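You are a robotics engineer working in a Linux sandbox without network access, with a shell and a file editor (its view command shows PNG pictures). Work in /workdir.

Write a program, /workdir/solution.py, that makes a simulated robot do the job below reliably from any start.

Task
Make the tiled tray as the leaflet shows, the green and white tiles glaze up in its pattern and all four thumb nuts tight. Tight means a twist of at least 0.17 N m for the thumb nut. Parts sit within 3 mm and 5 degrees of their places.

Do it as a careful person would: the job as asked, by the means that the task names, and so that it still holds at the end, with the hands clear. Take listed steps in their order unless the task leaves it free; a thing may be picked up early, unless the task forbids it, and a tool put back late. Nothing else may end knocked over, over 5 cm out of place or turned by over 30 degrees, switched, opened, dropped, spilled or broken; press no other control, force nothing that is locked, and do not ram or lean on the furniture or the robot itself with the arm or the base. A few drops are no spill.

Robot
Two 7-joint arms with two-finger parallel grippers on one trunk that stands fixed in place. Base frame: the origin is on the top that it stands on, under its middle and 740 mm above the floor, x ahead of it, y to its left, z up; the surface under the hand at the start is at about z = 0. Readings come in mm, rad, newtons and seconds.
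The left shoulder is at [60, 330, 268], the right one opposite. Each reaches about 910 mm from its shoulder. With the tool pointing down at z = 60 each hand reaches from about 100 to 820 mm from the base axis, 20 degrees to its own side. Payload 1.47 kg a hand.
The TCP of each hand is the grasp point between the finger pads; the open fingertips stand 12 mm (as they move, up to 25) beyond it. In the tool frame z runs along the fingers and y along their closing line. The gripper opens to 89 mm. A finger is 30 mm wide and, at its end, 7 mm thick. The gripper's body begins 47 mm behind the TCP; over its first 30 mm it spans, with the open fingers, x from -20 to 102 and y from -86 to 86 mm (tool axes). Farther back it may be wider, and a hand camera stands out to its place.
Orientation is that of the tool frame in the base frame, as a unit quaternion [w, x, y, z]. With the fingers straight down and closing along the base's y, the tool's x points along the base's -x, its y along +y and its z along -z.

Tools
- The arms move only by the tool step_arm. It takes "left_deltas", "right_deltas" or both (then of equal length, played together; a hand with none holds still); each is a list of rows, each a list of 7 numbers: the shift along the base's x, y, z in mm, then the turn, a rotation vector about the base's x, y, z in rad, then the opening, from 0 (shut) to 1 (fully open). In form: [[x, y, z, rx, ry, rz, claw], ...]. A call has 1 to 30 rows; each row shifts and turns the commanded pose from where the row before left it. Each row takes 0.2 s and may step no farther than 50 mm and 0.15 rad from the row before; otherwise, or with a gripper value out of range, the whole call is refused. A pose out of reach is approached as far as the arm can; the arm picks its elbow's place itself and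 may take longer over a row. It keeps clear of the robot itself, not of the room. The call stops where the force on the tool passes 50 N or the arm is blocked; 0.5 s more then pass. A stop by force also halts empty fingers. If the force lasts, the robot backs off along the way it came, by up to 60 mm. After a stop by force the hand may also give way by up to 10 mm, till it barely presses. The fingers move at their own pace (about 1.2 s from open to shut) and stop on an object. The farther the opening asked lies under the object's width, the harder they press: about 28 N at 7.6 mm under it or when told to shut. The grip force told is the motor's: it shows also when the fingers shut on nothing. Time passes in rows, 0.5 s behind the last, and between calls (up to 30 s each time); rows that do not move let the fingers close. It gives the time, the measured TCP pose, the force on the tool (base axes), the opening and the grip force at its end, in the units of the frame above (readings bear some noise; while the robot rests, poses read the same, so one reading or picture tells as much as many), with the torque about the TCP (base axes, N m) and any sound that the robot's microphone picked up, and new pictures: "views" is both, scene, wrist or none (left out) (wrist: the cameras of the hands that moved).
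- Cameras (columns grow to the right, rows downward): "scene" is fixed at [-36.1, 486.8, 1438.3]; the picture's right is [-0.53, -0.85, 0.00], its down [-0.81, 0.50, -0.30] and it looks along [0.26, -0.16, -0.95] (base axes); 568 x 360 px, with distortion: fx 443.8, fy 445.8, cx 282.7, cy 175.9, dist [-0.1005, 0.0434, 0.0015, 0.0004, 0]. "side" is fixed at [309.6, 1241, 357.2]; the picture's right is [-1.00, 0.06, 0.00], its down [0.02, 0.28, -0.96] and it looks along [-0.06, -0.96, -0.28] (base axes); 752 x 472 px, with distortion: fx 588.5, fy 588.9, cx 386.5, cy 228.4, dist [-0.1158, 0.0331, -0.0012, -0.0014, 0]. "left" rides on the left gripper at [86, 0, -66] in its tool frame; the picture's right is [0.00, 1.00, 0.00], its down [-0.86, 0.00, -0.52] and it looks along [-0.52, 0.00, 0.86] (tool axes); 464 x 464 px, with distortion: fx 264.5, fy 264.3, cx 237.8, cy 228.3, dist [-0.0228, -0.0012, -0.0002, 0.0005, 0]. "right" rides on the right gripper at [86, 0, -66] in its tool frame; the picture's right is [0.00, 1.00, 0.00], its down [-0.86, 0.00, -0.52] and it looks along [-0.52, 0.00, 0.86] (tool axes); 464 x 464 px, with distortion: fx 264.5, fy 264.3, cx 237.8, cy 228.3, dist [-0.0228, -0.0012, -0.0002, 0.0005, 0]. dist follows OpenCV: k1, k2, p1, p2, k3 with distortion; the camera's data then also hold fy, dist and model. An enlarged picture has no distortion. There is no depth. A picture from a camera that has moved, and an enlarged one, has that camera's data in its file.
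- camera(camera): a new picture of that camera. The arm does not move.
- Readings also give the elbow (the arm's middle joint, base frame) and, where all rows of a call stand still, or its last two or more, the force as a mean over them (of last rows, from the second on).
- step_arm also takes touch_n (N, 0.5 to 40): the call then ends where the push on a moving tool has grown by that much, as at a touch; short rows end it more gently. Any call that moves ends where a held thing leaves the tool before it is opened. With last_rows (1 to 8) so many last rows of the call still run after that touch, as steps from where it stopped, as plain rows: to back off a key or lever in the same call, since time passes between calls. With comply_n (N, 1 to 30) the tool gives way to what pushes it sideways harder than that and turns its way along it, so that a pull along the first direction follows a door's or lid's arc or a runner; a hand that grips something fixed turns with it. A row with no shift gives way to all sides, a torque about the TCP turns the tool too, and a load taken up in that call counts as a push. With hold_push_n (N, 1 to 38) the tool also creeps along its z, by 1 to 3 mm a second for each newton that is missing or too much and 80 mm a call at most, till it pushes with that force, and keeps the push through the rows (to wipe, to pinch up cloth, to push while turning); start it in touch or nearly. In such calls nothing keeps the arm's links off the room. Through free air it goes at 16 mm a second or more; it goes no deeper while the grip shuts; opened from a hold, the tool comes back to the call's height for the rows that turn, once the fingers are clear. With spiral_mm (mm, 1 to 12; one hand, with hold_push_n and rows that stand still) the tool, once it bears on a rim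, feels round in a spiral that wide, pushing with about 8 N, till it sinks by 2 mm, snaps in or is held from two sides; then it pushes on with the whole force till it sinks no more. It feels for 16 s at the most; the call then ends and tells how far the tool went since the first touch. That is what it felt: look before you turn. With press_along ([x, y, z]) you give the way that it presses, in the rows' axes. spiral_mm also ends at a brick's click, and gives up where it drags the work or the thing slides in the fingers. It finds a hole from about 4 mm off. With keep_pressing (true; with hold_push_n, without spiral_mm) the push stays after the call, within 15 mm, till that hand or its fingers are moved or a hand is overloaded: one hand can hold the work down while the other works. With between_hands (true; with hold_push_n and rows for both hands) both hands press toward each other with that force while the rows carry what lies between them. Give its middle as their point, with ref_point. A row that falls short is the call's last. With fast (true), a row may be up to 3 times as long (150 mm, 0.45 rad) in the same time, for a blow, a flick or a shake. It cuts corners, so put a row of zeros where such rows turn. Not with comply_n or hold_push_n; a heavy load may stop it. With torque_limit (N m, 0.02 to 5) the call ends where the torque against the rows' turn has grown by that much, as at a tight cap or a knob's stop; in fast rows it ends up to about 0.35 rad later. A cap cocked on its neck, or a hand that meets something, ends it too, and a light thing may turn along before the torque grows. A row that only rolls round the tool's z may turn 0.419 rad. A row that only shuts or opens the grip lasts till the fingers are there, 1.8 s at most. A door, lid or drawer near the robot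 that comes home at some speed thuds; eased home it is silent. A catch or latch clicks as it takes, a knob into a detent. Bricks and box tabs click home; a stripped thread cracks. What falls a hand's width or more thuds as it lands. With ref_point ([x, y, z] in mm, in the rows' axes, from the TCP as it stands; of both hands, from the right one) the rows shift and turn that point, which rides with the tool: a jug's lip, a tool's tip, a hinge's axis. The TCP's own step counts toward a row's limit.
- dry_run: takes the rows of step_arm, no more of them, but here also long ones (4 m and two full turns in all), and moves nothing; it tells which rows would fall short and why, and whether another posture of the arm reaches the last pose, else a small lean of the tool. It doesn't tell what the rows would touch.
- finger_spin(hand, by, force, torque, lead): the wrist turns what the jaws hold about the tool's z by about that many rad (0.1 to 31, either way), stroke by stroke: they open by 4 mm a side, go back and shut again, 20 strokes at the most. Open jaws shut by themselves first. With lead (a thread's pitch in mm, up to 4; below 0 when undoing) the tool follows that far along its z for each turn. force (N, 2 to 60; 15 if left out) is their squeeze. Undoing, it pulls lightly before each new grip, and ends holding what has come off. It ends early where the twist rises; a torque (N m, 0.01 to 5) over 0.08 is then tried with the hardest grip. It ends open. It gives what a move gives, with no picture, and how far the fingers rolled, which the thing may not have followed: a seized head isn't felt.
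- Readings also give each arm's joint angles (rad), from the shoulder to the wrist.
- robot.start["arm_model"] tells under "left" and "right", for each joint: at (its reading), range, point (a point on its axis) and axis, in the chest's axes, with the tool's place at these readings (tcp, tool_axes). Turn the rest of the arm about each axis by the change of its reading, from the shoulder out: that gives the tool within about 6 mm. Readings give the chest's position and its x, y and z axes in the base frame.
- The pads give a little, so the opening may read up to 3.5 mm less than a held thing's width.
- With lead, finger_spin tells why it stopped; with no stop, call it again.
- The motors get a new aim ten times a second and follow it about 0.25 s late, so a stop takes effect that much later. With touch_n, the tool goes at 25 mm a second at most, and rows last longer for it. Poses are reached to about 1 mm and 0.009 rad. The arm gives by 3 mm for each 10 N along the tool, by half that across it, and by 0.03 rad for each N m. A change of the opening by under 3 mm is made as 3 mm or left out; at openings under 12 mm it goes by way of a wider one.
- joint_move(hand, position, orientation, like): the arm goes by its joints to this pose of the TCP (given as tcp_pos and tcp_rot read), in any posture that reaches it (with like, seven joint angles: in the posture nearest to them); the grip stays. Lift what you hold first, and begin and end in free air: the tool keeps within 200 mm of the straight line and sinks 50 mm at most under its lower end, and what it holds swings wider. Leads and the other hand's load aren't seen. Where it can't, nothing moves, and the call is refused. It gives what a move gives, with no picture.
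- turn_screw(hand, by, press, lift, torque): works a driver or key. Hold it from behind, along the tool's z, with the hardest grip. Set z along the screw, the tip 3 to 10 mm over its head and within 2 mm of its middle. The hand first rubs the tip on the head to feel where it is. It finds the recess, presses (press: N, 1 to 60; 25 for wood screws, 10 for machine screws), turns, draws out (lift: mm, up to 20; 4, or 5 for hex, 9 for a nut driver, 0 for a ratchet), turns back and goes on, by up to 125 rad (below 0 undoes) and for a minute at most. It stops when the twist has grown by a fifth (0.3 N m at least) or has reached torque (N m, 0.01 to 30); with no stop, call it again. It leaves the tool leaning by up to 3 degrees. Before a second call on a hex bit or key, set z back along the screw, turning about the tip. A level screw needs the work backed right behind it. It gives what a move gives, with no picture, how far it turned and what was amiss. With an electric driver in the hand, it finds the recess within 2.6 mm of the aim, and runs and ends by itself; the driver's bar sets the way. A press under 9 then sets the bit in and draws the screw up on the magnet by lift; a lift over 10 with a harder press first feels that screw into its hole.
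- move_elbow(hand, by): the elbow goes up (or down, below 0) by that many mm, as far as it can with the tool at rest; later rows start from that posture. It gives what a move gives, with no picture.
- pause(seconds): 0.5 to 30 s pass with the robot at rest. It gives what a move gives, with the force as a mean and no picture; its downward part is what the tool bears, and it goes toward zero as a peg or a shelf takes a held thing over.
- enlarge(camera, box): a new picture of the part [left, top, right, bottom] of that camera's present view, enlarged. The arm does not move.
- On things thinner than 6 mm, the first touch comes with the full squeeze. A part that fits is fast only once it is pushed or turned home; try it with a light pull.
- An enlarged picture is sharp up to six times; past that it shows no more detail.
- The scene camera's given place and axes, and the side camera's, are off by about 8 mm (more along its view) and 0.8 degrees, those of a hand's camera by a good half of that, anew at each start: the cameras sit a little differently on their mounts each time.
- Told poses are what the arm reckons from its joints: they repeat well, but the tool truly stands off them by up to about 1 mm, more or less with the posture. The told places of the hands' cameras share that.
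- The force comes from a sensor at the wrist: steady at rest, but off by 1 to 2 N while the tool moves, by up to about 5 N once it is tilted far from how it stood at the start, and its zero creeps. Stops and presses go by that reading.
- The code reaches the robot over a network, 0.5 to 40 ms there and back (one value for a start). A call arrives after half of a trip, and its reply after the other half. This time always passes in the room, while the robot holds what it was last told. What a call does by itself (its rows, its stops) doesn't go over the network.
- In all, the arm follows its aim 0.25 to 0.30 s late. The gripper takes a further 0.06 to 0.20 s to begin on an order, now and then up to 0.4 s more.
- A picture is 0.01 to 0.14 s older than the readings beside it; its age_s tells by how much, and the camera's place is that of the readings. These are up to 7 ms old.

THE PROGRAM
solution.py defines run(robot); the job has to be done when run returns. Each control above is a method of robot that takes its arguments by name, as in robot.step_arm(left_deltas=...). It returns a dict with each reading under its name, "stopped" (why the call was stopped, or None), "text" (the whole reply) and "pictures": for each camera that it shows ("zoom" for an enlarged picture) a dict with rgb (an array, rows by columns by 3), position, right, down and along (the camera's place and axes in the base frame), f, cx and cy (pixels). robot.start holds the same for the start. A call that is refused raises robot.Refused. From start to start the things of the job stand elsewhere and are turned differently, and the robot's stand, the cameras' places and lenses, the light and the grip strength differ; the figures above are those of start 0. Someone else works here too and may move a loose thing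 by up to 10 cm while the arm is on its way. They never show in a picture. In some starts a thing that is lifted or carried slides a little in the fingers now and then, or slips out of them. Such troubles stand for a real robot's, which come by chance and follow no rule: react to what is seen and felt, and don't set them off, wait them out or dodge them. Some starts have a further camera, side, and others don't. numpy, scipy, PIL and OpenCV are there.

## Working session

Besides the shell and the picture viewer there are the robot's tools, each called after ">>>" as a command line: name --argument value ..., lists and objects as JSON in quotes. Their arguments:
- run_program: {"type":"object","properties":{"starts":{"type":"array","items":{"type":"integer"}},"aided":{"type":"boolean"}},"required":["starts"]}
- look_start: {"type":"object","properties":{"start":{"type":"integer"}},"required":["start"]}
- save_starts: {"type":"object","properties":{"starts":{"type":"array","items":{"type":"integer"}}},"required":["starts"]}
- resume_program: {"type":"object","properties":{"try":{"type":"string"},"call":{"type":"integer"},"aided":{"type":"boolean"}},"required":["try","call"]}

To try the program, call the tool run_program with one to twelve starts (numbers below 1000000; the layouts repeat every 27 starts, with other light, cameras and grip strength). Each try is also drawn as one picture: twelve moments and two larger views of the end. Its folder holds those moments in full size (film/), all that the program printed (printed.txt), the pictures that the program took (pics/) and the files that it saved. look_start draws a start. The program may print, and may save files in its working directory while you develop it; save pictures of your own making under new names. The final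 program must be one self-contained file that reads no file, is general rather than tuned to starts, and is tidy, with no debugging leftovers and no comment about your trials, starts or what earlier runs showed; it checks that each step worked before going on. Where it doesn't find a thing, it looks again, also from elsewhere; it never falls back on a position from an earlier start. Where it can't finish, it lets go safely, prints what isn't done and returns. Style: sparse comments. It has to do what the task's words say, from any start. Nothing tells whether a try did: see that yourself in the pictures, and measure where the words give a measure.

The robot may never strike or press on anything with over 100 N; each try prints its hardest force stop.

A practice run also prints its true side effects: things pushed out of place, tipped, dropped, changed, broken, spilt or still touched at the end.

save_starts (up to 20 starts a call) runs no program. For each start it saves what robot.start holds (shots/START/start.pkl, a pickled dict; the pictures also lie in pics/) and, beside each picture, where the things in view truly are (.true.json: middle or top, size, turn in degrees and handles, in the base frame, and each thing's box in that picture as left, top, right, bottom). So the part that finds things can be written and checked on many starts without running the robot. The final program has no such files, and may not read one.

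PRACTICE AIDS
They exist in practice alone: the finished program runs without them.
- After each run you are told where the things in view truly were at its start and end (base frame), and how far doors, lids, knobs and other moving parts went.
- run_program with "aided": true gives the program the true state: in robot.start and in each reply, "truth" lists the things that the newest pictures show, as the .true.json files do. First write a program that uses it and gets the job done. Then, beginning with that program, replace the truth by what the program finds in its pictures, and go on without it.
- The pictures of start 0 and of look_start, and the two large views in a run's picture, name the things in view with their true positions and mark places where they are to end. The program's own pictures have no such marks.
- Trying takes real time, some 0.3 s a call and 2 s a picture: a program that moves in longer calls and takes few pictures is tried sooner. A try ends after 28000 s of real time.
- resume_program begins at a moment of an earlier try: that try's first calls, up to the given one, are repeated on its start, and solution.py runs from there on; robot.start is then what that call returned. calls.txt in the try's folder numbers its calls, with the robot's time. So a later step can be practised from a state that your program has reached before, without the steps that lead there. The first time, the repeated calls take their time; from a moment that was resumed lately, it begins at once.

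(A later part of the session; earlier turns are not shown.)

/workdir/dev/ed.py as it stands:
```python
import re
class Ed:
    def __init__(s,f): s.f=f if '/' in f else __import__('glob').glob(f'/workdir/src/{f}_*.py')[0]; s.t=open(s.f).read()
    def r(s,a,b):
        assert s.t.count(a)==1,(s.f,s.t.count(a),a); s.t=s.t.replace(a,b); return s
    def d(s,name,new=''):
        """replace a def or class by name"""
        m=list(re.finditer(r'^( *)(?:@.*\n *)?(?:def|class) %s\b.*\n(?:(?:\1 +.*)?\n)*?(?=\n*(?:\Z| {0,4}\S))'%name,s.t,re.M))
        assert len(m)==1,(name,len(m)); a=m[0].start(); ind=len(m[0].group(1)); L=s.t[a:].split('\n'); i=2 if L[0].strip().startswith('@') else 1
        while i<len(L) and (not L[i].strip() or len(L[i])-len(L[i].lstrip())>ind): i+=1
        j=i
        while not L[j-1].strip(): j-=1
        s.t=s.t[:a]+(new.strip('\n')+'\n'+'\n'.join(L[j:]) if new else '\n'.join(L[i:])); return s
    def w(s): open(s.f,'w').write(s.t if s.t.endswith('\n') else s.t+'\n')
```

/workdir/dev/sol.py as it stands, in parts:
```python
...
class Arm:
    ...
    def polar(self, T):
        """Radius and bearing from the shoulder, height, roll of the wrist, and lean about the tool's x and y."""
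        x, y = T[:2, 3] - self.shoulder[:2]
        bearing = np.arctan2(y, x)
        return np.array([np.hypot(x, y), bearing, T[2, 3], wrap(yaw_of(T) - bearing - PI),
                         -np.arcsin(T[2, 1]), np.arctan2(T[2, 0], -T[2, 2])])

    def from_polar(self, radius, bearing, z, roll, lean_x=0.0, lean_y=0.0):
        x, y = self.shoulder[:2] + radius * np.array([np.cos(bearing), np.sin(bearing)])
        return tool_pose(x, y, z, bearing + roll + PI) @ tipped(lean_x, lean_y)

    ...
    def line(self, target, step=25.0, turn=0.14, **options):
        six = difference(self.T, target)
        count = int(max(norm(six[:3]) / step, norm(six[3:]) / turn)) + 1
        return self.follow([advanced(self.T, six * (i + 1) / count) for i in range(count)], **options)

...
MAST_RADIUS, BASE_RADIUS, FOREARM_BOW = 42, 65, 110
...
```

```bash
cd /workdir; W=200 dev/lg 026_100 46 75 | head -40; cat dev/inject.py; cat dev/full.py; cat dev/t19.py
```

```text
50 touch (286.5,-464.3,31.4|89.8) 0 -> -0.40 F[ 0.3 -0.2 0.3] dev[-0.5 0.5 2.7] open35.5
53 KEY right hand  row 6 (row 6: joint 4 at its end (1 is at the shoulder); short by 2.0 mm and 0.052 rad)
55 KEY right hand  row 1 (row 1: the arm would meet the robot's body; short by 6.0 mm and 0.0 rad)
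55 MISHAP the right hand did not get to its aim
55 free_hands
55 forget lr(304.2,-427.9,54.2|89.8 t31.5)
56 KEY right hand  row 1 (row 1: the arm would meet the robot's body; short by 12.0 mm and 0.0 rad)
56 MISHAP the right hand did not get to its aim
56 free_hands
57 KEY right hand  row 1 (row 1: the arm would meet the robot's body; short by 12.0 mm and 0.0 rad)
57 MISHAP the right hand did not get to its aim
57 free_hands
58 KEY right hand  row 1 (row 1: the arm would meet the robot's body; short by 12.0 mm and 0.0 rad)
58 MISHAP the right hand did not get to its aim
58 free_hands
59 KEY right hand  row 1 (row 1: the arm would meet the robot's body; short by 12.0 mm and 0.0 rad)
59 MISHAP the right hand did not get to its aim
59 free_hands
60 KEY right hand  row 1 (row 1: the arm would meet the robot's body; short by 12.0 mm and 0.0 rad)
60 MISHAP the right hand did not get to its aim
60 free_hands
61 KEY right hand  row 1 (row 1: the arm would meet the robot's body; short by 12.0 mm and 0.0 rad)
61 MISHAP the right hand did not get to its aim
61 free_hands
62 KEY right hand  row 1 (row 1: the arm would meet the robot's body; short by 12.0 mm and 0.0 rad)
62 MISHAP the right hand did not get to its aim
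62 free_hands
63 KEY right hand  row 1 (row 1: the arm would meet the robot's body; short by 12.0 mm and 0.0 rad)
63 MISHAP the right hand did not get to its aim
63 free_hands
64 KEY right hand  row 1 (row 1: the arm would meet the robot's body; short by 12.0 mm and 0.0 rad)
64 MISHAP the right hand did not get to its aim
64 free_hands
65 KEY right hand  row 1 (row 1: the arm would meet the robot's body; short by 12.0 mm and 0.0 rad)
65 MISHAP the right hand did not get to its aim
65 free_hands
66 KEY right hand  row 1 (row 1: the arm would meet the robot's body; short by 12.0 mm and 0.0 rad)
66 MISHAP the right hand did not get to its aim
66 free_hands
67 KEY right hand  row 1 (row 1: the arm would meet the robot's body; short by 12.0 mm and 0.0 rad)
DEV.update(skip_tighten=True, cap=45, seed=2)
INJ = dict(rng=None, rows=None, done=set())
_pick2 = Assembly.pick
def pick2(j, arm, part, *a):
    INJ['rng'] = rng = INJ['rng'] or np.random.default_rng(int(abs(SPY.r.start['left_joint angles'][0]) * 1e3) + DEV.get('seed', 0))
    INJ['rows'] = None
    if len(j.bench.placed) not in INJ['done']:
        INJ['done'].add(len(j.bench.placed)); INJ['rows'] = int(3 + rng.exponential(9))
    return _pick2(j, arm, part, *a)
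Assembly.pick = pick2
_follow = Arm.follow
def follow(arm, poses, gaps=None, **o):
    n = INJ['rows']
    if arm.load and n is not None:
        if n < len(poses) or o:
            INJ['rows'] = None; rng = INJ['rng']
            if n and not o: _follow(arm, poses[:n], gaps and gaps[:n])
            if not arm.load.is_tile and rng.random() < .6 and clearance(arm.T[None, :3, 3] * [1, 1, 0], JOB.bench.tray) > 30:
                rot = [0, rng.uniform(.3, .7), 0] if arm.load.material == BRASS else [rng.choice([-.6, .6]), 0, 0]
                T = raised(arm.T, 5); _follow(arm, [T @ twist([0, 0, 0, *np.array(rot) * k / 6]) for k in range(1, 7)])
            g = arm.gap; _follow(arm, [arm.T], [arm.load.size[1] + 22]); _follow(arm, [raised(arm.T, 12), raised(arm.T, 25)]); _follow(arm, [arm.T], [g])
            P('INJECT', arm.load.kind, fT(arm.T)); raise Mishap('X')
        INJ['rows'] -= len(poses)
    return _follow(arm, poses, gaps, **o)
Arm.follow = follow
DEV.update(cap=14)
import pickle,sys,numpy as np
np.set_printoptions(precision=1,suppress=True,linewidth=200)
s,rec,_=pickle.load(open('/workdir/runs/%s/rec.pkl'%sys.argv[1].replace('_','_start'),'rb'))
for i in range(int(sys.argv[2]),int(sys.argv[3])+1):
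    n,k,r=rec[i-1]
    if isinstance(r,str): print(i,n,r[:100]); continue
    h='left' if 'left_deltas' in k or k.get('hand')=='left' or k.get('camera')=='left' else 'right'
    rows=k.get(h+'_deltas',[])
    print(i,n,h,len(rows),'t',r.get('clock'),r.get(h+'_tcp_pos'),'F',r.get(h+'_contact_force'),'q',r.get(h+'_joint angles'),'el',r.get(h+'_elbow'),r.get('sound') or '',(r.get('stopped') or '')[:40])
    if n=='camera':
        print('    ',[(t['name'],np.array(t['centre']),t['yaw']) for t in r.get('truth') or [] if 'board' in t['name']])
```

```bash
cd /workdir; cat src/e_job.py | head -330
```

```text
# ---------------------------------------------------------------- the job

THREAD, STROKE, TIGHT, WELL_TIGHT = 5.6, 2.05, 0.17, 0.25
MOST_HEEL = 0.96  # beyond it the gripper's knuckle meets the table before the fingertips do


class Step:
    """A part's place on the board, where along it the fingers hold it, and how far off its place it is laid down."""

    def __init__(self, half_turn, kind, place, hold=0, offset=(0, 0)):
        self.kind, self.hold = kind, hold
        self.place = pose(yaw=half_turn * PI) @ pose(*place)
        self.laid = self.place @ pose(*offset)


STEPS = [Step(half_turn, *row) for row in [
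    ('long rail', (0, -86.6, BOARD_TOP, 0), -38, (0, 0.6)),
    ('white tile', (-25.6, -25.2, BOARD_TOP, -PI / 2), 20),
    ('green tile', (-50.7, 50.9, BOARD_TOP, PI), 44, (43, 0)),
    ('green tile', (-76.0, -25.3, BOARD_TOP, PI / 2), 0, (0, 13)),
    ('short rail', (111.6, 0, BOARD_TOP, PI / 2), -14, (0, 0.6)),
    ('thumb nut', (111, 86, RAIL_TOP, 0)),
    ('thumb nut', (111, -86, RAIL_TOP, 0)),
] for half_turn in (0, 1)]


def turns(kind):
    """The turns that leave a part of that kind looking the same."""
    return np.arange(12) * PI / 6 if kind == 'thumb nut' else (0, PI)


def grip_for(kind, shift=0.0, lean=0.0, heel=0.0):
    """The tool's pose in the part's frame; it leans about its y and heels about the part's length."""
    tips = max(FINGERTIPS[kind], 2 + 15 * abs(np.sin(lean)), 18 * abs(np.sin(heel)))
    return tool_pose(shift, 0, tips, 0) @ tipped(heel, lean) @ pose(z=-tip_reach(size_of(kind)[1]))


def all_grips(kind):
    """Every grip that can carry the part, with how much less it is liked than the plain one."""
    end = max(size_of(kind)[0] / 2 - 6, 10)
    ways = itertools.product({0, -0.35 * end, 0.35 * end, -0.7 * end, 0.7 * end}, (0, -0.25, 0.25, -0.45, 0.45))
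    return sorted([(0.006 * abs(shift) + 1.2 * abs(lean), grip_for(kind, shift, lean)) for shift, lean in ways],
                  key=lambda way: way[0])


def fouling(T, gap, clutter):
    return ramp(box_distance(finger_boxes(gap), apply(inv(T), clutter)).min(initial=9), 2.5, 0)


def righting(part, turn, grip):
    """What a grip on a toppled part leaves to be desired, and the grip to put it down with so that it rolls back."""
    x, y, z = part.toppled @ (part.T @ pose(yaw=turn))[:3, :3]
    shift, lean = apply(grip, [0, 0, tip_reach(part.size[1])])[0], np.arcsin(grip[2, 0])
    if part.material != BRASS:
        heel = 0 if part.is_tile else np.clip(-np.arctan2(y, z), -MOST_HEEL, MOST_HEEL)
        return 3 * abs(lean * heel), grip_for(part.kind, shift, lean, heel)
    wanted = wrap(-np.arctan2(x, z) - 1) + 1
    final = np.clip(lean + wanted, -0.45, 1.05)
    dislike = 2 * abs(y) + 2 * max(min(abs(wanted), 1.3) - abs(final - lean), 0) + ramp(abs(lean), 0.25, 0.4)
    return dislike, grip_for(part.kind, shift, final)


class Assembly(Rig):
    def __init__(self, robot):
        super().__init__(robot)
        self.tight = set()

    def misplacement(self, step, part):
        """How far the part is off its place in mm; a degree of turn counts as 0.7 mm."""
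        off = inv(self.bench.board.T @ step.place) @ part.T
        return max(norm(off[:2, 3]), np.degrees(abs(wrap(yaw_of(off), PI))) * 0.7)

    # ------------------------------------------------------------ choosing grips

    def placings(self, step):
        """The ways to put the part in: risk, arm, grip, and the part's turn on its place."""
        body = outfit(size_of(step.kind)[1] + 8)
        for arm, turn in itertools.product(self.arms, turns(step.kind)):
            grip = grip_for(step.kind, step.hold * (np.cos(turn) if 'tile' in step.kind else 1))
            T = self.bench.board.T @ step.laid @ pose(yaw=turn) @ grip
            rolls = np.linspace(0, STROKE, 4) if step.kind == 'thumb nut' else [0]
            yield max(self.risk(arm, T @ pose(yaw=roll), body) for roll in rolls), arm, grip, turn

    def picking(self, arm, part, grip):
        """The risk of taking the part with that grip, and the best way to do it."""
        others, options = [p for p in self.bench.parts if p is not part], [(HOPELESS, None)]
        for (dislike, play), turn in itertools.product(((0, 9), (0.15, 4)), turns(part.kind)):
            dislike += 2.5 * sum(norm(spot - part.centre) < 10 for spot in self.failed_picks)
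            if part.toppled is not None:
                dislike += righting(part, turn, grip)[0]
            if dislike < cheapest(options)[0]:
                T, gap = part.T @ pose(yaw=turn) @ grip, part.size[1] + 2 * play
                risk = max(self.risk(arm, T, outfit(gap), others), self.risk(arm, T @ pose(z=-70), outfit(gap)))
                risk += fouling(T, gap, part.clutter)
                options.append((risk + dislike + 0.3 * self.effort(arm, T), (arm, part, grip, turn, gap)))
        return cheapest(options)

    def any_picking(self, part):
        options = [(HOPELESS, None)]
        for (dislike, grip), arm in itertools.product(all_grips(part.kind), self.arms):
            if dislike < cheapest(options)[0]:
                risk, way = self.picking(arm, part, grip)
                options.append((risk + dislike, way))
        return cheapest(options)

    def free_spot(self, arm, takers, keep_off):
        """The tool's pose that lays its load on bare table where one of the takers can pick it up, or else back."""
        bench, kind, size = self.bench, arm.load.kind, arm.load.size
        room, body = bench.room(keep_off), arm.outfit()
        spine = np.outer(np.linspace(-0.5, 0.5, 7), [size[0] - size[1], 0, 0])
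        spots = []
        for cell in bench.cells[::3, ::3][room[::3, ::3] > size[1] / 2 + 12]:
            reach = [norm((cell - a.shoulder)[:2]) for a in (arm, takers[0][0])]
            rough = 0.0006 * norm(cell - arm.T[:3, 3]) + ramp(max(reach), 560, 720) + ramp(min(reach), 290, 200)
            for yaw in np.arange(12) * PI / 6 if rough < 2 else []:
                T = pose(*cell[:2], 0, yaw_of(arm.T) + yaw)
                margin = bench.read(room, apply(T, spine)).min() - size[1] / 2
                if margin > 12:
                    spots.append((rough + 0.4 * ramp(margin, 45, 22) + 0.02 * abs(wrap(yaw)), T))
        options = [(HOPELESS, arm.taken_at)]
        for rough, T in sorted(spots, key=lambda spot: spot[0])[:1500]:
            if rough + 0.15 < cheapest(options)[0]:
                points = apply(T @ inv(arm.grasp), body)
                risk = rough + self.risk(arm, T @ inv(arm.grasp), body, bench.parts)
                risk += ramp(bench.read(room, points[points[:, 2] < 25]).min(), 15, 5)
                if risk < cheapest(options)[0]:
                    taking = min(self.picking(taker, Part(kind, T), grip)[0] for taker, grip in takers)
                    options.append((risk + min(taking, 4), T @ inv(arm.grasp)))
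        return cheapest(options)[1]

    # ------------------------------------------------------------ handling

    def pick(self, arm, part, grip, turn, gap):
        bench, upright = self.bench, part.toppled is None
        part.T = part.T @ pose(yaw=turn)
        self.travel(arm, part.T @ grip @ pose(z=-70), gap)
        if part not in self.study(arm.look(), part):
            bench.forget(part)
            raise Mishap(f'the {part.kind} is no longer where it was')
        if upright:
            bench.settle(part)
        target = part.T @ grip
        arm.line(raised(target, 34))
        arm.line(raised(target, 22))
        self.failed_picks.append(part.centre)
        if arm.touch(target, 0, 4, 4) > 2.5:
            part.trust = GLIMPSED
            raise Mishap(f'the fingers found no room beside the {part.kind}')
        if abs(arm.grip(part.size[1] - 10) - part.size[1] + 0.5) > (3 if upright else 7):
            bench.forget(part)
            raise Mishap(f'the fingers missed the {part.kind}')
        self.failed_picks.pop()
        bench.loose.remove(part)
        arm.load, arm.grasp, arm.taken_at = part, inv(grip if upright else righting(part, 0, grip)[1]), target
        self.rise(arm)
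        if not arm.holds():
            raise Mishap(f'the {part.kind} slipped out of the fingers')

    def gauge_load(self, arm):
        """Measures how the load sits in the fingers; gives the picture."""
        view, part = arm.look(), arm.load
        if not arm.holds():
            raise Mishap(f'the {part.kind} slipped out of the fingers')
        freedom = [3, 1, 2, 0.002, 0.05, 0.002] if part.material == BRASS else [8, 1, 3, 0.005, 0.1, 0.01]
        trials = [(0.45, part.T)]
        for reach in (3, 6, 12):
            if cheapest(trials)[0] > 0.12:
                part.T = trials[0][1]
                doubt = 1 - fit([view], [part], self.bench.parts, freedom, reach).support
                trials.append((doubt + 0.01 * norm(difference(trials[0][1], part.T)), part.T))
        part.T = cheapest(trials)[1]
        arm.grasp = inv(view.tool) @ part.T
        return view

    def release(self, arm, play):
        T = arm.T @ arm.grasp
        part, arm.load = Part(arm.load.kind, pose(*T[:3, 3], yaw_of(T))), None
        arm.follow([arm.T] * 3, [part.size[1] + 2 * play] * 3)
        return part

    def set_aside(self, arm, takers=None, keep_off=()):
        upright = arm.load.toppled is None
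        if upright:
            self.gauge_load(arm)
        target = self.free_spot(arm, takers or [(arm, grip_for(arm.load.kind))], keep_off)
        self.travel(arm, target)
        arm.line(raised(target, 16), 12)
        arm.touch(target, 6, 1.5)
        part = self.release(arm, 8 if upright or arm.load.is_tile else 2)
        part.trust = SURVEYED if upright else GLIMPSED
        self.bench.settle(part)
        self.bench.loose.append(part)
        arm.line(arm.T @ pose(z=-20), 5)
        self.rise(arm)

    def move_aside(self, part, takers=None, keep_off=()):
        _, way = self.any_picking(part)
        if not way:
            part.trust = GLIMPSED
            if part.material == BRASS or tilt_of(part.T) > 0.12 or not self.loosen(part):
                self.shove(part)
            raise Mishap(f'neither hand can take the {part.kind}')
        self.pick(*way)
        self.set_aside(way[0], takers, keep_off)

    def clear_away(self, hinders, keep_off=()):
        """Moves the loose parts that hinder aside, the uppermost first."""
        for _ in STEPS:
            if parts := [part for part in self.bench.loose if hinders(part)]:
                self.move_aside(max(parts, key=lambda part: part.centre[2]), keep_off=keep_off)

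    def loosen(self, part):
        """Slides a level part away from what keeps the fingers off it; False if that would not help."""
        start, others = part.T, [p for p in self.bench.parts if p is not part]
        room, options = min(clearance(part.points(10), others), 0), [(HOPELESS, start)]
        for direction in RING[::6]:
            for length in (12, 24, 36):
                part.T = start @ pose(*length * direction)
                if clearance(part.points(10), others) < room - 2 or part.distance(part.clutter - [0, 0, 5]).min(initial=9) < -2:
                    break
                options.append((self.any_picking(part)[0] + 0.01 * length, part.T))
        part.T, goal = start, cheapest(options)[1]
        if goal is not start:
            self.drag(part, goal)
            part.T = goal
        return goal is not start

    def shove(self, part):
        """Pushes a part along with the shut fingers, off what it leans on and toward free table."""
        others, room = [p for p in self.bench.parts if p is not part], self.bench.room(())
        options = [(HOPELESS, None, None, None)]
        for arm, turn, quarter in itertools.product(self.arms, turns(part.kind), range(4)):
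            behind, ahead = apply(part.T @ pose(yaw=turn), [[-part.size[0] / 2 - 22, 0, 0], [part.size[0] / 2 + 40, 0, 0]])
            T = tool_pose(*behind[:2], max(behind[2], 0) + 2 + tip_reach(0), yaw_of(part.T) + turn + quarter * PI / 2)
            motion = pose(*50 * unit((ahead - behind)[:2]))
            risk = max(self.risk(arm, at, outfit(0), others) + fouling(at, 0, part.clutter) for at in (T, motion @ T))
            options.append((risk + self.effort(arm, T) + ramp(self.bench.read(room, ahead[None])[0], 40, 0), arm, T, motion))
        _, arm, T, motion = cheapest(options)
        if arm:
            self.travel(arm, T, 0)
            arm.touch(T, 0, 4)
            arm.shift(z=0.7)
            arm.line(motion @ arm.T, 4, touch_n=6)
            self.rise(arm)
            part.T = pose(*0.8 * motion[:2, 3]) @ part.T

    def drag(self, part, goal):
        """Slides a tile or rail to the goal by pressing the spread fingertips on it."""
        gap, motion, options = 56, goal @ inv(part.T), []
        for arm, turn in itertools.product(self.arms, (PI / 2, -PI / 2)):
            T = part.T @ tool_pose(0, 0, part.size[2] + tip_reach(gap), turn)
            risk = max(self.risk(arm, T, outfit(gap), self.bench.rails), self.risk(arm, motion @ T, outfit(gap)))
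            options.append((risk + self.effort(arm, T), arm, T))
        _, arm, T = cheapest(options)
        self.travel(arm, T, gap)
        arm.line(raised(T, 6), 16)
        if abs(arm.touch(T, 4, 0.7)) > 3:
            raise Mishap(f'the {part.kind} is not at the height that was expected')
        arm.shift(z=-1.7)
        arm.line(motion @ arm.T, 3, 0.02)
        self.rise(arm)

    def hauling(self, goal):
        """The risk of sliding the tray there by one of its rails, and the arm, the rail and the tool's pose for it."""
        motion, body, options = goal @ inv(self.bench.board.T), outfit(32), []
        for arm, rail, shift, turn in itertools.product(self.arms, self.bench.rails, (-50, 0, 50), (0, PI)):
            T = rail.T @ pose(z=1.5, yaw=turn) @ grip_for('short rail', shift)
            risk = max(self.risk(arm, T, body, self.bench.loose), self.risk(arm, motion @ T, body))
            options.append((risk + self.effort(arm, T) + 0.002 * abs(shift), arm, rail, T))
        return cheapest(options)

    def haul(self, goal):
        bench, (_, arm, rail, T) = self.bench, self.hauling(goal)
        motion = goal @ inv(bench.board.T)
        self.travel(arm, T, 32)
        self.make_way(arm, [motion @ T])
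        arm.line(raised(T, 14), 16)
        if arm.touch(T, 0, 3) > 2.5 or abs(arm.grip(rail.size[1] - 10) - rail.size[1]) > 4:
            raise Mishap("the fingers missed the tray's rail")
        arm.line(motion @ arm.T, 5, 0.02)
        bench.move_tray(goal)
        arm.shift(*2.5 * unit(rail.centre - bench.board.centre)[:2])
        arm.grip(rail.size[1] + 8)
        self.rise(arm)

    # ------------------------------------------------------------ the steps

    def position_tray(self, step):
        """Slides the tray to where the hands can work on it, if it lies awkwardly for the step."""
        bench, start = self.bench, self.bench.board.T
        later = [other for other in STEPS if other not in bench.placed and other is not step]

        def sweep(move):
            return [Part('board', advanced(start, move * share)) for share in (0.25, 0.5, 0.75, 1)]

        def in_the_way(move, parts, margin=8):
            return [p for p in parts if clearance(p.points(20), sweep(move)) < margin]

        def awkwardness(T):
            bench.move_tray(T)
            now, *risks = [cheapest(self.placings(other))[0] for other in [step, *later]]
            bench.move_tray(start)
            return 1.2 * now + min(max(risks, default=0) + 0.2 * sum(risks), 1.7)

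        if not bench.rails or cheapest(self.placings(step))[0] < 0.8:
            return
        options = [(awkwardness(start), None)]
        moves = [np.array([x, y, 0, 0, 0, yaw]) for x, y in itertools.product(range(-180, 181, 30), repeat=2)
                 for yaw in (0, -0.4, 0.4)]
        for move in sorted(moves, key=norm)[1:]:
            goal = advanced(start, move)
            trouble = 0.5 + 0.003 * apart(start, goal)
            if trouble < cheapest(options)[0] and not in_the_way(move, bench.rests, 22):
                trouble += ramp(bench.hazard(Part('board', goal).points(20)).max(), -40, -10)
                trouble += sum(0.3 + p.size[0] / 400 for p in in_the_way(move, bench.loose)) + 0.5 * self.hauling(goal)[0]
                if trouble < cheapest(options)[0]:
                    options.append((trouble + awkwardness(goal), move))
        move = cheapest(options)[1]
        if move is not None:
            self.clear_away(lambda part: in_the_way(move, [part]), sweep(move))
            self.haul(advanced(start, move))
            self.inspect()

    def choose_first_side(self):
        """The pattern is the same after a half turn, so the long rail that is easier to place may go first."""
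        first, second = (cheapest(self.placings(step))[0] for step in STEPS[:2])
        if second < first:
            self.bench.move_tray(self.bench.board.T @ pose(yaw=PI))
```

```bash
cd /workdir; cat src/e_job.py | tail -n +331
```

```text
    def adopt(self, step):
        """Counts a part that has fallen into the step's place as placed; so too a tile that can only be slid there."""
        bench = self.bench
        for part in bench.lying(step.kind):
            if bench.board.distance(part.centre) < 25 and part.toppled is None:
                off = inv(bench.board.T @ step.place) @ part.T
                if part.is_tile:
                    fits = norm(off[:2, 3]) < 55 and abs(wrap(yaw_of(off), PI)) < 0.3 or self.any_picking(part)[0] > 3
                else:
                    fits = norm(off[:2, 3]) < 2
                if fits and tilt_of(off) < 0.06 and off[2, 3] < 3 + THREAD * (part.material == BRASS):
                    bench.loose.remove(part)
                    bench.placed[step] = part
                    return True
        return False

    def clear_site(self, step):
        bench = self.bench
        site = Part(step.kind, bench.board.T @ step.laid)
        needed = np.vstack([site.points(8), apply(site.T @ grip_for(step.kind, step.hold), outfit(site.size[1] + 10))])
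        self.clear_away(lambda part: clearance(needed, [part]) < 5 or bench.is_heaped(part))

    def fetch(self, step):
        """Picks up a part for the step, first passing it on if no one grip can both take and place it."""
        for count in range(1, 8):
            self.take_stock([step.kind], 1 if self.bench.lying(step.kind) else 10)
            parts, placings = self.bench.lying(step.kind), sorted(self.placings(step), key=lambda way: way[0])
            if not parts:
                raise Mishap(f'no {step.kind} was found')
            if placings[0][0] > HOPELESS:
                raise Mishap(f"neither hand reaches the {step.kind}'s place")
            options, upright = [(2 * HOPELESS, None, 0)], [p for p in parts if p.toppled is None]
            for arm in self.arms:
                for (risk, _, grip, turn), part in itertools.product([w for w in placings if w[1] is arm][:2], upright):
                    pick_risk, way = self.picking(arm, part, grip)
                    options.append((risk + pick_risk, way, turn))
            risk, way, turn = cheapest(options)
            relay = placings[0][0] + 0.9 * count
            if risk > relay:
                relay_risk, relay_part = cheapest((self.any_picking(p)[0], p) for p in parts)
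                if risk > relay + relay_risk or not way:
                    self.move_aside(relay_part, [placings[0][1:3]])
                    continue
            self.pick(*way)
            return way[0], turn
        raise Mishap(f'the {step.kind} could not be taken in a way that suits its place')

    def line_up(self, arm, site):
        """Looks at load and tray together; gives the tool's pose that puts the load on the site."""
        beside = pose(*-30 * unit(site[:2, 3])) @ site @ pose(x=-16 * (arm.load.material == WOOD))
        self.travel(arm, self.bench.board.T @ beside @ inv(arm.grasp))
        if not self.bench.track(self.gauge_load(arm)):
            self.relocate_tray()
            self.travel(arm, self.bench.board.T @ beside @ inv(arm.grasp))
            if not self.bench.track(self.gauge_load(arm), 3, 0.5):
                raise Mishap('the tray is not where it was last seen')
        target = self.bench.board.T @ site @ inv(arm.grasp)
        fingers = apply(raised(target, 3), outfit(arm.load.size[1] + 4))
        if tilt_of(target) > 0.2 or clearance(fingers, self.bench.tray) < 0:
            raise Mishap(f'the {arm.load.kind} has slid too far in the fingers')
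        return target

    def seat(self, arm, step, target):
        """Lowers a rail or tile, feeling for the way in; True if it went all the way down."""
        for radius in (0, 0.8) if arm.load.is_tile else (0, 0.8, 1.4, 2.0, 1.4):
            if radius:
                arm.circle(radius)
            if arm.touch(target, 3, 1.2) < 3.5:
                self.gauge_load(arm)
                if arm.load.top < step.place[2, 3] + arm.load.size[2] + 4:
                    if not arm.load.is_tile:
                        arm.shift(*1.6 * unit(arm.load.centre - self.bench.board.centre)[:2])
                    return True
        return False

    def start_thread(self, arm, target):
        """Sets the nut on the stud and gives it a first turn; True if it then withstands a light pull."""
        weight = arm.reading('contact_force')[2]
        if arm.touch(target, -2, 0.5, 2) > STUD_TOP - RAIL_TOP + 3:
            return False
        arm.shift(z=-0.7)
        nut = arm.T @ arm.grasp
        arm.follow([nut @ pose(z=-a / (2 * PI), yaw=-a) @ inv(arm.grasp) for a in np.linspace(0, STROKE, 15)[1:]])
        for pull, back in ((2.2, 1.5), (1.8, 3.3)):
            arm.shift(z=pull)
            if weight - arm.reading('contact_force')[2] > 1.3:
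                arm.shift(z=-back)
                return True
        return False

    def put_in(self, step):
        bench = self.bench
        arm, turn = self.fetch(step)
        site = step.laid @ pose(yaw=turn)
        for offset in ((0, 0), (0, 0), (0, 1), (0.9, -0.5), (-0.9, -0.5)):
            target = self.line_up(arm, site @ pose(*offset))
            arm.line(self.lifted(arm, target), 10)
            arm.hover(target, STUD_TOP + 4 - step.place[2, 3])
            if self.start_thread(arm, target) if step.kind == 'thumb nut' else self.seat(arm, step, target):
                part = bench.placed[step] = self.release(arm, 3 if 'tile' in step.kind else 4)
                part.T[2, 3] = BOARD_TOP
                if not part.is_tile:
                    part.T = raised(bench.board.T @ step.place, THREAD * (part.material == BRASS))
                return arm, bench.board.T @ site
        raise Mishap(f'the {step.kind} does not go into its place')

    def tighten(self, step, arm=None, site=None):
        """Runs the nut down with quick strokes, and tightens it with ones that feel the torque."""
        nut, grip = self.bench.placed[step], grip_for(step.kind)
        shut, free = 16, 29
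        if arm:
            start = site @ grip
            arm.roll_to(raised(start, 3))
        else:
            _, arm, _, turn = cheapest(self.placings(step))
            start = self.bench.board.T @ step.place @ pose(yaw=turn) @ grip
            self.travel(arm, start, free + 6)
            arm.line(raised(start, 5), 5)
        arm.line(start)
        arm.grip(shut)
        arc = [pose(z=a / (2 * PI), yaw=a) for a in np.linspace(0, STROKE, 6)]
        stroke, gaps = arc[1:] + arc[::-1] + arc[:1], [shut] * 5 + [free] * 6 + [shut]
        for _ in range(int((nut.T[2, 3] - RAIL_TOP - 1.3) * PI / STROKE)):
            if abs(arm.reading('opening') - 2 * NUT_RADIUS) > 3:
                raise Mishap('the fingers lost the thumb nut')
            nut.T = raised(nut.T, -STROKE / PI)
            if not arm.follow([arm.T @ T for T in stroke * 2], gaps * 2, torque_limit=0.12):
                break
        for count in range(24):
            if abs(wrap(yaw_of(arm.T) - yaw_of(start))) > 0.1:
                arm.grip(max(free, arm.gap))
                arm.roll_to(start)
            slipping = count > 7 and count % 2
            if arm.wring(1.2, TIGHT + 0.003 * (23 - count)) if slipping else arm.spin(STROKE, WELL_TIGHT):
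                nut.T = self.bench.board.T @ step.place
                self.tight.add(step)
                return
        raise Mishap('the thumb nut does not get tight')

    def inspect(self):
        """Measures where the tiles lie in the tray, and checks that nothing is missing from it."""
        bench, views = self.bench, []
        doubtful = list(bench.placed.values())
        for roll in (None, 1.6, -1.6):
            views.append(self.look_at(bench.board.centre, CLOSE, roll=roll))
            if not bench.track(views[-1]):
                self.relocate_tray()
                continue
            doubtful = [part for part in doubtful if not bench.confirm(views[-1], part)]
            self.study(views[-1])
            if not doubtful:
                return
        for part in doubtful:
            buried = clearance(part.points(10) + [0, 0, 9], bench.loose) < 5
            glints = part.material == BRASS and max(colour_match(view, part, bench.parts)[0] for view in views) > 0.5
            if not buried and not glints:
                bench.forget(part)
                raise Mishap(f'a {part.kind} is not in its place')

    def slide_home(self, step):
        tile, home = self.bench.placed[step], self.bench.board.T @ step.place
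        goal = home @ pose(yaw=PI * (home[:2, 0] @ tile.T[:2, 0] < 0))
        self.drag(tile, goal @ inv(pose(*tile.T[:2, 3], BOARD_TOP, yaw_of(tile.T))) @ tile.T)
        tile.T = goal

    def worst_tile(self):
        return best([(0, None)] + [(self.misplacement(step, p), step) for step, p in self.bench.placed.items() if p.is_tile])

    def true_up(self):
        for allowed in (1.4, 1.6, 1.8, 2.0, 2.2, 2.4):
            self.inspect()
            error, step = self.worst_tile()
            if error < allowed:
                return
            self.slide_home(step)
        raise Mishap(f'a {step.kind} does not slide to its place')

    def build(self, steps):
        for step in steps:
            hand = ()
            if step not in self.bench.placed:
                self.tight.discard(step)
                if not self.adopt(step):
                    self.clear_site(step)
                    if self.worst_tile()[0] > 2.5:
                        self.true_up()
                    self.position_tray(step)
                    self.clear_site(step)
                    hand = self.put_in(step)
                if 'tile' in step.kind and self.misplacement(step, self.bench.placed[step]) > 5:
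                    self.slide_home(step)
            if step.kind == 'thumb nut' and step not in self.tight:
                self.tighten(step, *hand)
        self.true_up()

    # ------------------------------------------------------------ mishaps

    def free_hands(self):
        for arm in self.arms:
            if arm.load and not arm.holds():
                arm.load.T = arm.T @ arm.grasp
                self.bench.forget(arm.load)
                arm.load = None
            if not arm.load and arm.reading('grasp_force') > 4:
                arm.grip(min(arm.reading('opening') + 8, FULL_GAP))
            self.rise(arm)
        for arm in self.arms:
            if arm.load:
                self.set_aside(arm)

    def insist(self, action, *arguments, attempts=15):
        self.failed_aims, self.failed_picks = [], []
        for attempt in range(attempts):
            try:
                if attempt:
                    self.free_hands()
                    if all(arm.calibrated for arm in self.arms):
                        if not self.bench.track(self.look_at(self.bench.board.centre, CLOSE)):
                            self.relocate_tray()
                        self.take_stock()
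                        self.inspect()
                return action(*arguments)
            except (Mishap, self.robot.Refused) as trouble:
                if attempt == attempts - 1:
                    raise
                if self.aim:
                    self.failed_aims += [self.aim] * (3 if isinstance(trouble, Blocked) else 1)

    def withdraw(self):
        try:
            self.free_hands()
        finally:
            for arm in self.arms:
                if arm.load:
                    arm.line(raised(arm.T, -arm.T[2, 3]), 3, touch_n=3)
                    self.release(arm, 6)
                arm.line(raised(arm.T, max(CLOSE - arm.T[2, 3], 0)))


def run(robot):
    job = Assembly(robot)
    try:
        job.insist(job.survey, attempts=4)
        job.choose_first_side()
        for count in range(1, len(STEPS) + 1):
            job.insist(job.build, STEPS[:count])
    except (Mishap, robot.Refused) as trouble:
        left = [step.kind for step in STEPS if step not in (job.tight if step.kind == 'thumb nut' else job.bench.placed)]
        print(f'The tray is not finished: {trouble}. Still to be fitted: {", ".join(left) or "nothing"}.')
    try:
        job.withdraw()
    except (Mishap, robot.Refused) as trouble:
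        print(f'The hands may not be clear: {trouble}.')
```

```bash
cd /workdir; python3 - <<'EOF'
import sys; sys.path.insert(0,'/workdir/dev')
from ed import Ed
Ed('d').r('''            arm.line(target, 16)

    def make_way''','''            try:
                arm.line(target, 16)
            except Blocked:
                radius, bearing, z, roll = arm.polar(target)[:4]
                arm.line(arm.from_polar(radius + np.clip(EASY_RADIUS - radius, -40, 40), bearing, z, roll), 10)
                raise

    def make_way''').r("MAST_RADIUS, BASE_RADIUS, FOREARM_BOW = 42, 65, 110","MAST_RADIUS, BASE_RADIUS, EASY_RADIUS, FOREARM_BOW = 42, 65, 420, 110").w()
EOF
grep -n "MISHAP" runs/026_start89/out.txt | grep -v "MISHAP X" | sed 's/  */ /g' | cut -c1-100; W=190 dev/lg 026_89 340 372
```

```text
143: 168 290 MISHAP the fingers missed the long rail
276: 303 519 MISHAP neither hand can take the white tile
312: 328 577 MISHAP a white tile is not in its place
365: 365 652 MISHAP the right hand did not get to its aim
388: 381 680 MISHAP a white tile is not in its place
427: 408 748 MISHAP a white tile is not in its place
452: 427 786 MISHAP the fingers found no room beside the white tile
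491: 455 857 MISHAP a white tile is not in its place
780: 714 1259 MISHAP the part slipped out of the fingers
985: 893 1550 MISHAP the right hand did not get to its aim
340 track -> True ['0.96/0.73/0.14'] b(408.2,208.0,0.0|127.7) err[0.2 0. ]-0.3
340 ADOPT S3 wt(413.2,126.4,10.0|133.7)
340 drag wt(413.2,126.4,10.0|133.7) (372.7,212.9,10.0|-142.3)
340 go L (413.2,126.4,71.1|43.7) r408 roll-1.9 rows19 risk 0.08 max 0.11 q35 [-0.1 -0. ] elb 8
343 touch (413.2,126.4,41.0|43.7) 4 -> -0.18 F[0.2 0. 0.7] dev[-0.5 -0.4 3.9] open56.1
348 go L (420.7,192.1,170.0|128.0) r386 roll-0.5 rows3 risk 0.04 max 0.04 q35 [-0.2 -0.1] elb 10
350 track -> True ['0.94/0.72/0.10'] b(408.2,207.8,0.0|127.6) err[ 0.2 -0.2]-0.4
350 confirm wt(372.6,212.7,10.0|-142.4) -> False ['0.00/0.76/15.00', '0.00/0.76/15.00'] rel(25.6,25.2,10.0|90.0) err[-60.4 -6.3 -0.5]3.6
350 go L (418.1,225.4,170.0|-119.5) r373 roll1.3 rows15 risk 0.07 max 0.07 q35 [-0.2 -0.1] elb 11
352 track -> True ['0.94/0.72/0.13'] b(408.4,208.3,0.0|127.7) err[0.4 0.3]-0.3
352 confirm wt(372.8,213.2,10.0|-142.3) -> False ['0.00/0.74/15.00', '0.00/0.74/15.00'] rel(25.6,25.2,10.0|90.0) err[-60.2 -5.8 -0.5]3.7
354 REFUSED joint_move it found no way there; nothing moved
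354 free_hands
354 go L (428.4,205.8,170.0|173.0) r389 roll0.2 rows9 risk 0.03 max 0.53 q35 [-0. -0.] elb 3
356 track -> True ['0.95/0.73/0.11'] b(408.2,208.3,0.0|127.7) err[0.2 0.3]-0.3
356 go L (428.3,205.9,170.0|173.0) r389 roll0.2 rows1 risk 0.03 max 0.03 q35 [-0.1 -0. ] elb 8
358 track -> True ['0.95/0.73/0.11'] b(408.3,208.2,0.0|127.7) err[0.3 0.2]-0.3
358 confirm wt(372.7,213.1,10.0|-142.3) -> False ['0.00/0.74/15.00', '0.00/0.74/15.00'] rel(25.6,25.2,10.0|90.0) err[-60.3 -5.9 -0.5]3.7
360 STOP joint_move stopped (right hand): the force on the tool passed its limit at 62 N (the readings are from after the stop)
360 unwind -> None [ 1.7 1.4 -2.4 2.8 -1.8 -0.4 0.6] (402.1,-484.2,343.8|-85.7 t77.8)
360 go R (389.6,216.0,170.0|-22.8) r638 roll1.7 rows21 risk 0.10 max 5.58 q35 [-2.4 -1.8] elb 401
360 go L (340.7,522.1,330.0|-133.8) r340 roll0.2 rows9 risk 0.13 max 0.14 q35 [-0.1 -0. ] elb 8
363 unwind -> None [-0.6 -0.5 -0. 2.2 -0. 1.4 0.2] (340.9,522.7,329.7|-133.9 t0.5)
364 KEY right hand  row 20 (row 20: the arm is stretched; short by 18.0 mm and 0.07 rad)
365 MISHAP the right hand did not get to its aim
365 free_hands
365 go L (427.1,200.8,170.0|158.6) r389 roll-0.0 rows9 risk 0.03 max 0.14 q35 [-0. -0.] elb 4
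367 unwind -> None [ 0.8 -0.4 0.3 2.5 -0.8 0.5 -0.8] (298.7,62.9,257.7|-22.9 t43.0)
367 go R (340.7,-137.9,330.0|-71.1) r340 roll1.3 rows12 risk 0.16 max 0.16 q35 [ 0.3 -0.8] elb 42
370 track -> True ['0.93/0.73/0.10'] b(408.2,208.4,0.0|127.7) err[0.2 0.4]-0.3
370 go L (427.0,200.9,170.0|158.4) r389 roll-0.0 rows1 risk 0.03 max 0.03 q35 [0.4 0.1] elb 23
372 track -> True ['0.93/0.73/0.10'] b(408.3,208.2,0.0|127.7) err[0.3 0.2]-0.3
372 confirm wt(372.7,213.1,10.0|-142.3) -> False ['0.00/0.74/15.00', '0.00/0.74/15.00'] rel(25.6,25.2,10.0|90.0) err[-60.3 -5.9 -0.5]3.7
372 go L (400.2,226.7,170.0|-66.4) r356 roll2.3 rows20 risk 0.13 max 0.13 q35 [0.4 0.1] elb 24
```

```bash
cd /workdir; cat src/c_bench.py
```

```text
# ---------------------------------------------------------------- what is known of the table

VOXEL, CELL, HEADROOM = 20, 10, 265
CORNER = np.array([-400, -1100, 30])


class Bench:
    """The parts, the table's top as last seen, and the space that the cameras have seen to be empty."""

    def __init__(self):
        self.voxels = np.mgrid[-400:1201:VOXEL, -1100:1101:VOXEL, 30:311:VOXEL].transpose(1, 2, 3, 0)
        self.cells = np.mgrid[-400:1201:CELL, -1100:1101:CELL, 8:9].transpose(1, 2, 3, 0)[:, :, 0]
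        self.empty = np.zeros(self.voxels.shape[:3], bool)
        self.depth = np.zeros(self.voxels.shape[:3])
        self.seen = np.full(self.cells.shape[:2], UNSEEN, np.uint8)
        self.top = np.zeros(self.cells.shape[:2], bool)
        self.unsearched = np.ones(self.cells.shape[:2])
        self.board, self.placed, self.loose, self.rests, self.last_loss = None, {}, [], [], None

    @property
    def tray(self):
        return [self.board, *self.placed.values()] if self.board else []

    @property
    def parts(self):
        return self.tray + self.loose

    @property
    def rails(self):
        return [p for p in self.tray if p.material == WOOD]

    def known(self, kind):
        return [p for p in self.parts if p.kind == kind]

    def lying(self, kind):
        return [p for p in self.loose if p.kind == kind]

    def chart(self, view, margin=8):
        """Enters what the view shows; space is empty where the table or a known part shows behind it."""
        clear = cv2.morphologyEx((view.labels == TABLE).astype(np.uint8), cv2.MORPH_OPEN, np.ones((5, 5)))
        labels, slant = view.label_at(self.cells), norm((self.cells - view.eye)[..., :2], axis=-1) / view.eye[2]
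        hidden = (wider_than(labels == WHITE, 80) | wider_than(labels != TABLE, 150)) & ~np.isin(labels, (TABLE, PLY))
        np.copyto(self.seen, labels, where=(labels != UNSEEN) & ~hidden & (slant < np.where(self.seen == UNSEEN, 2.2, 1.2)))
        regions, _ = ndimage.label(ndimage.binary_opening(self.seen == TABLE, np.ones((4, 4))))
        large = (np.bincount(regions.ravel()) > 80)[regions] & (regions > 0)
        if large.any():
            hull = cv2.convexHull(np.argwhere(large | self.top)[:, ::-1].astype(np.int32))
            self.top = cv2.fillConvexPoly(np.zeros_like(self.seen), hull, 1) > 0

        clear |= view.covered(self.parts, margin)
        clear = cv2.morphologyEx(clear, cv2.MORPH_CLOSE, np.ones((11, 11))) * (view.labels != UNSEEN)
        self.empty |= view.label(view.project(self.voxels), clear) > 0
        empty = (self.empty | (self.voxels[..., 2] > HEADROOM)) & self.top[::2, ::2, None]
        self.depth = VOXEL * np.where(empty, 0.5 - ndimage.distance_transform_edt(empty),
                                      ndimage.distance_transform_edt(~empty) - 0.5)

    def hazard(self, points):
        """How deep the points lie in space that isn't known to be empty; below zero if they stay out."""
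        return ndimage.map_coordinates(self.depth, ((points - CORNER) / VOXEL).T, order=1, mode='nearest').T

    def room(self, keep_off):
        """For each cell, how far the table is bare round it."""
        bare = (self.seen == TABLE) & self.top
        for part in [*self.parts, *self.rests, *keep_off]:
            bare[bare] = part.distance(self.cells[bare]) > (35 if part.kind == 'board' else 5)
        return CELL * ndimage.distance_transform_edt(bare)

    @staticmethod
    def read(chart, points):
        return ndimage.map_coordinates(chart, ((points - CORNER)[:, :2] / CELL).T, order=1)

    def level(self, part):
        """A tile's slope is hard to see, but it can't have one if its middle is down on what lies under it."""
        floors = [p.T[2, 3] + p.size[2] for p in self.parts if p.distance(np.r_[part.centre[:2], p.centre[2]]) < 0]
        floors += [REST_TOP for rest in self.rests if rest.distance(part.centre) < 10]
        if part.is_tile and tilt_of(part.T) < 0.17 and abs(part.T[2, 3] - max(floors, default=0)) < 2:
            part.T = pose(*part.centre[:2], max(floors, default=0), yaw_of(part.T))

    def settle(self, part):
        """Sets a level part down on the table, on a rest or on the part that it lies on."""
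        footprint = part.points(12) * [1, 1, 0]
        below = [p for p in self.parts if p is not part and p.distance(footprint + [0, 0, p.centre[2]]).min() < 0]
        levels = [0] + ([p.T[2, 3] + p.size[2] for p in below] or [REST_TOP * part.is_tile])
        height = max(part.T[2, 3] + 1.5 * part.is_tile, 0)
        level = min(levels, key=lambda z: abs(z - height))
        if abs(level - height) < 4 + 2 * part.is_tile and tilt_of(part.T) * part.size[0] < 7.5:
            part.T = pose(*part.T[:2, 3], level, yaw_of(part.T))

    def refit(self, view, part):
        """Measures a loose part anew, or drops it if it is gone; True if the view shows it about where it was."""
        others = [p for p in self.parts if p is not part]
        trial, colour = Part(part.kind, part.T), colour_match(view, part, others)[0]
        result = fit_lying(view, trial, others)
        fitted = result.support > 0.7 and result.spread < 2 and colour_match(view, trial, others)[0] > 0.7
        if fitted and part.toppled is None:
            part.T = trial.T
        if not fitted and result.share > 0.5 and colour < 0.35:
            self.loose.remove(part)
        return fitted or (part.trust == EXAMINED and colour > 0.6)

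    def refresh(self, view, wanted=None):
        """Brings the loose parts up to date; gives those that the view has shown clearly."""
        far = [p for p in self.loose if p is not wanted
               and (view.label_at(p.centre) == UNSEEN or norm((p.centre - view.eye)[:2]) > 1.1 * view.eye[2])]
        sure = [p for p in list(self.loose) if p not in far and self.refit(view, p)]
        for part in discover(view, self.tray + sure + far):
            part.trust = max([GLIMPSED] + [min(p.trust, SURVEYED) for p in self.lying(part.kind)
                                           if norm(p.centre - part.centre) < 4])
            self.loose = [p for p in self.loose if p in sure or p.distance(part.points(10)).min() > 0] + [part]
            sure.append(part)
        return sure

    def rummage(self, views, kind, near, radius, decoys=()):
        """A rough guess at a fallen part round that point, from colour that no known part accounts for."""
        material, size, images = MATERIAL[kind], size_of(kind), []
        worth = np.full(UNSEEN + 1, -1.0)
        worth[[WOOD, PLY, BRASS]] = {BRASS: (0.2, 0, 1), WOOD: (1, -0.5, 1)}.get(material, -1)
        worth[[material, UNSEEN]] = 1, 0
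        for view in views:
            known = view.covered([p for p in [*self.parts, *decoys] if p.material == material], 2)
            images.append(np.minimum(worth[view.labels], 1 - 0.9 * known))
        matches, yaws = [], np.arange(0, PI, PI if material == BRASS else 14 / size[0])
        for z in (8, 18, 28, 38, 48) if len(views) > 1 else (18,):
            grid = plane(near, radius, 3, z)
            image = np.mean([view.label(view.project(grid), image) for view, image in zip(views, images)], 0)
            inside = np.where(self.hazard(plane(near, radius, 3, 90)) < 10, image, -1)
            matches.append(match(grid, inside, -1.5 * (image - 0.2).clip(0), kind, yaws, 16))
        score, T = best(matches)
        return score, Part(kind, T @ pose(z=-0.6 * size[2]))

    def clutter_round(self, views, part):
        """Points of the tile rests near the part."""
        grid = plane(part.centre, int(part.size[0] / 2 + 40), 4, REST_TOP - 1)
        labels = np.array([view.label(view.project(grid), np.where(view.covered(self.parts, 3), UNSEEN, view.labels))
                           for view in views])
        return grid[np.isin(labels, (WOOD, PLY)).any(0) & (labels != TABLE).all(0)]

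    def is_heaped(self, part):
        """Whether the part lies on the tray or on another part."""
        return clearance(part.points(8) - [0, 0, 5], [p for p in self.parts if p.centre[2] < part.centre[2] - 3]) < -1.5

    def confirm(self, view, part):
        """Whether the view shows a part of the tray about where it should be; a tile's place is taken from it."""
        others = [p for p in self.parts if p is not part]
        for reach in (3, 12) if part.is_tile else (3,):
            trial = Part(part.kind, part.T)
            trial.inlaid = part.is_tile
            result = fit([view], [trial], others, flat(0.3), reach)
            if result.support > 0.6 and colour_match(view, trial, others)[0] > 0.6:
                if not part.is_tile:
                    return True
                if result.spread < 1:
                    part.T = pose(*trial.T[:2, 3], BOARD_TOP, yaw_of(trial.T))
                    return True
        return False

    def forget(self, part):
        """Gives the part up for lost, and marks its surroundings as the place to look for it."""
        self.loose = [p for p in self.loose if p is not part]
        self.placed = {step: p for step, p in self.placed.items() if p is not part}
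        distance = norm((self.cells - part.centre)[..., :2], axis=-1)
        self.seen[distance < 60], self.unsearched[distance < 300], self.last_loss = part.material, 1, part.centre

    def track(self, view, play=2, support=0.65, share=0):
        """Measures the board with its rails anew; False if too little of their edges is about where it was."""
        frame = [self.board, *self.rails]
        trial, freedom = [Part(p.kind, p.T) for p in frame], play * np.array([1, 1, 0.5, 0.001, 0.001, 0.005])
        result = fit([view], trial, [p for p in self.parts if p not in frame], freedom, play + 1)
        if result.support < support or result.spread > 3 or result.share < share:
            return False
        self.move_tray(pose(*trial[0].T[:2, 3], 0, yaw_of(trial[0].T)))
        return True

    def find_tray(self, view, near):
        """Matches the tray's rectangle of colour round that point, then fits it to its edges."""
        grid, before = plane(near, 320, 5, BOARD_TOP), self.board.T
        labels = view.label(view.project(grid), np.where(view.covered(view.loads, 2), UNSEEN, view.labels))
        image = np.isin(labels, [WOOD] + [p.material for p in self.tray]).astype(float) - (labels == TABLE)
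        _, T = match(grid, image, -0.4 * image, 'board', yaw_of(before) + np.arange(-15, 15) * PI / 30, 20)
        self.move_tray(raised(T, -BOARD_TOP))
        if self.track(view, 20, 0.6, 0.35):
            return True
        self.move_tray(before)
        return False

    def move_tray(self, T):
        motion = T @ inv(self.board.T)
        for part in self.tray:
            part.T = motion @ part.T

    def lead(self, kinds):
        """The most promising place to look for parts of those kinds, and how often it has been searched."""
        open_cells = self.top.copy()
        for part in self.parts if 'board' not in kinds else []:
            open_cells[open_cells] = part.distance(self.cells[open_cells]) > 20
        promise = [ndimage.gaussian_filter((8 * likeness(self.seen, MATERIAL[kind]) ** 2 + 0.3 * (self.seen != TABLE))
                                           * open_cells, np.sqrt(size_of(kind)[1]) / 3) for kind in kinds]
        cell = (np.max(promise, 0) * self.unsearched).argmax()
        point, searched = self.cells.reshape(-1, 3)[cell], round(-np.log(self.unsearched.flat[cell]))
        self.unsearched[norm(self.cells - point, axis=-1) < 100] /= np.e
        return point, searched


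def wider_than(mask, width):
    """The regions of a mask of cells that are at least that wide."""
    core = ndimage.distance_transform_edt(mask) > width / 2 / CELL
    return core.any() & (ndimage.distance_transform_edt(~core) < width / 2 / CELL + 2)


def clearance(points, parts):
    middle = points.mean(0)
    radius = norm(points - middle, axis=1).max() + 60
    return min([p.distance(points).min() for p in parts if norm(p.centre - middle) < radius + norm(p.size) / 2] + [60])
```

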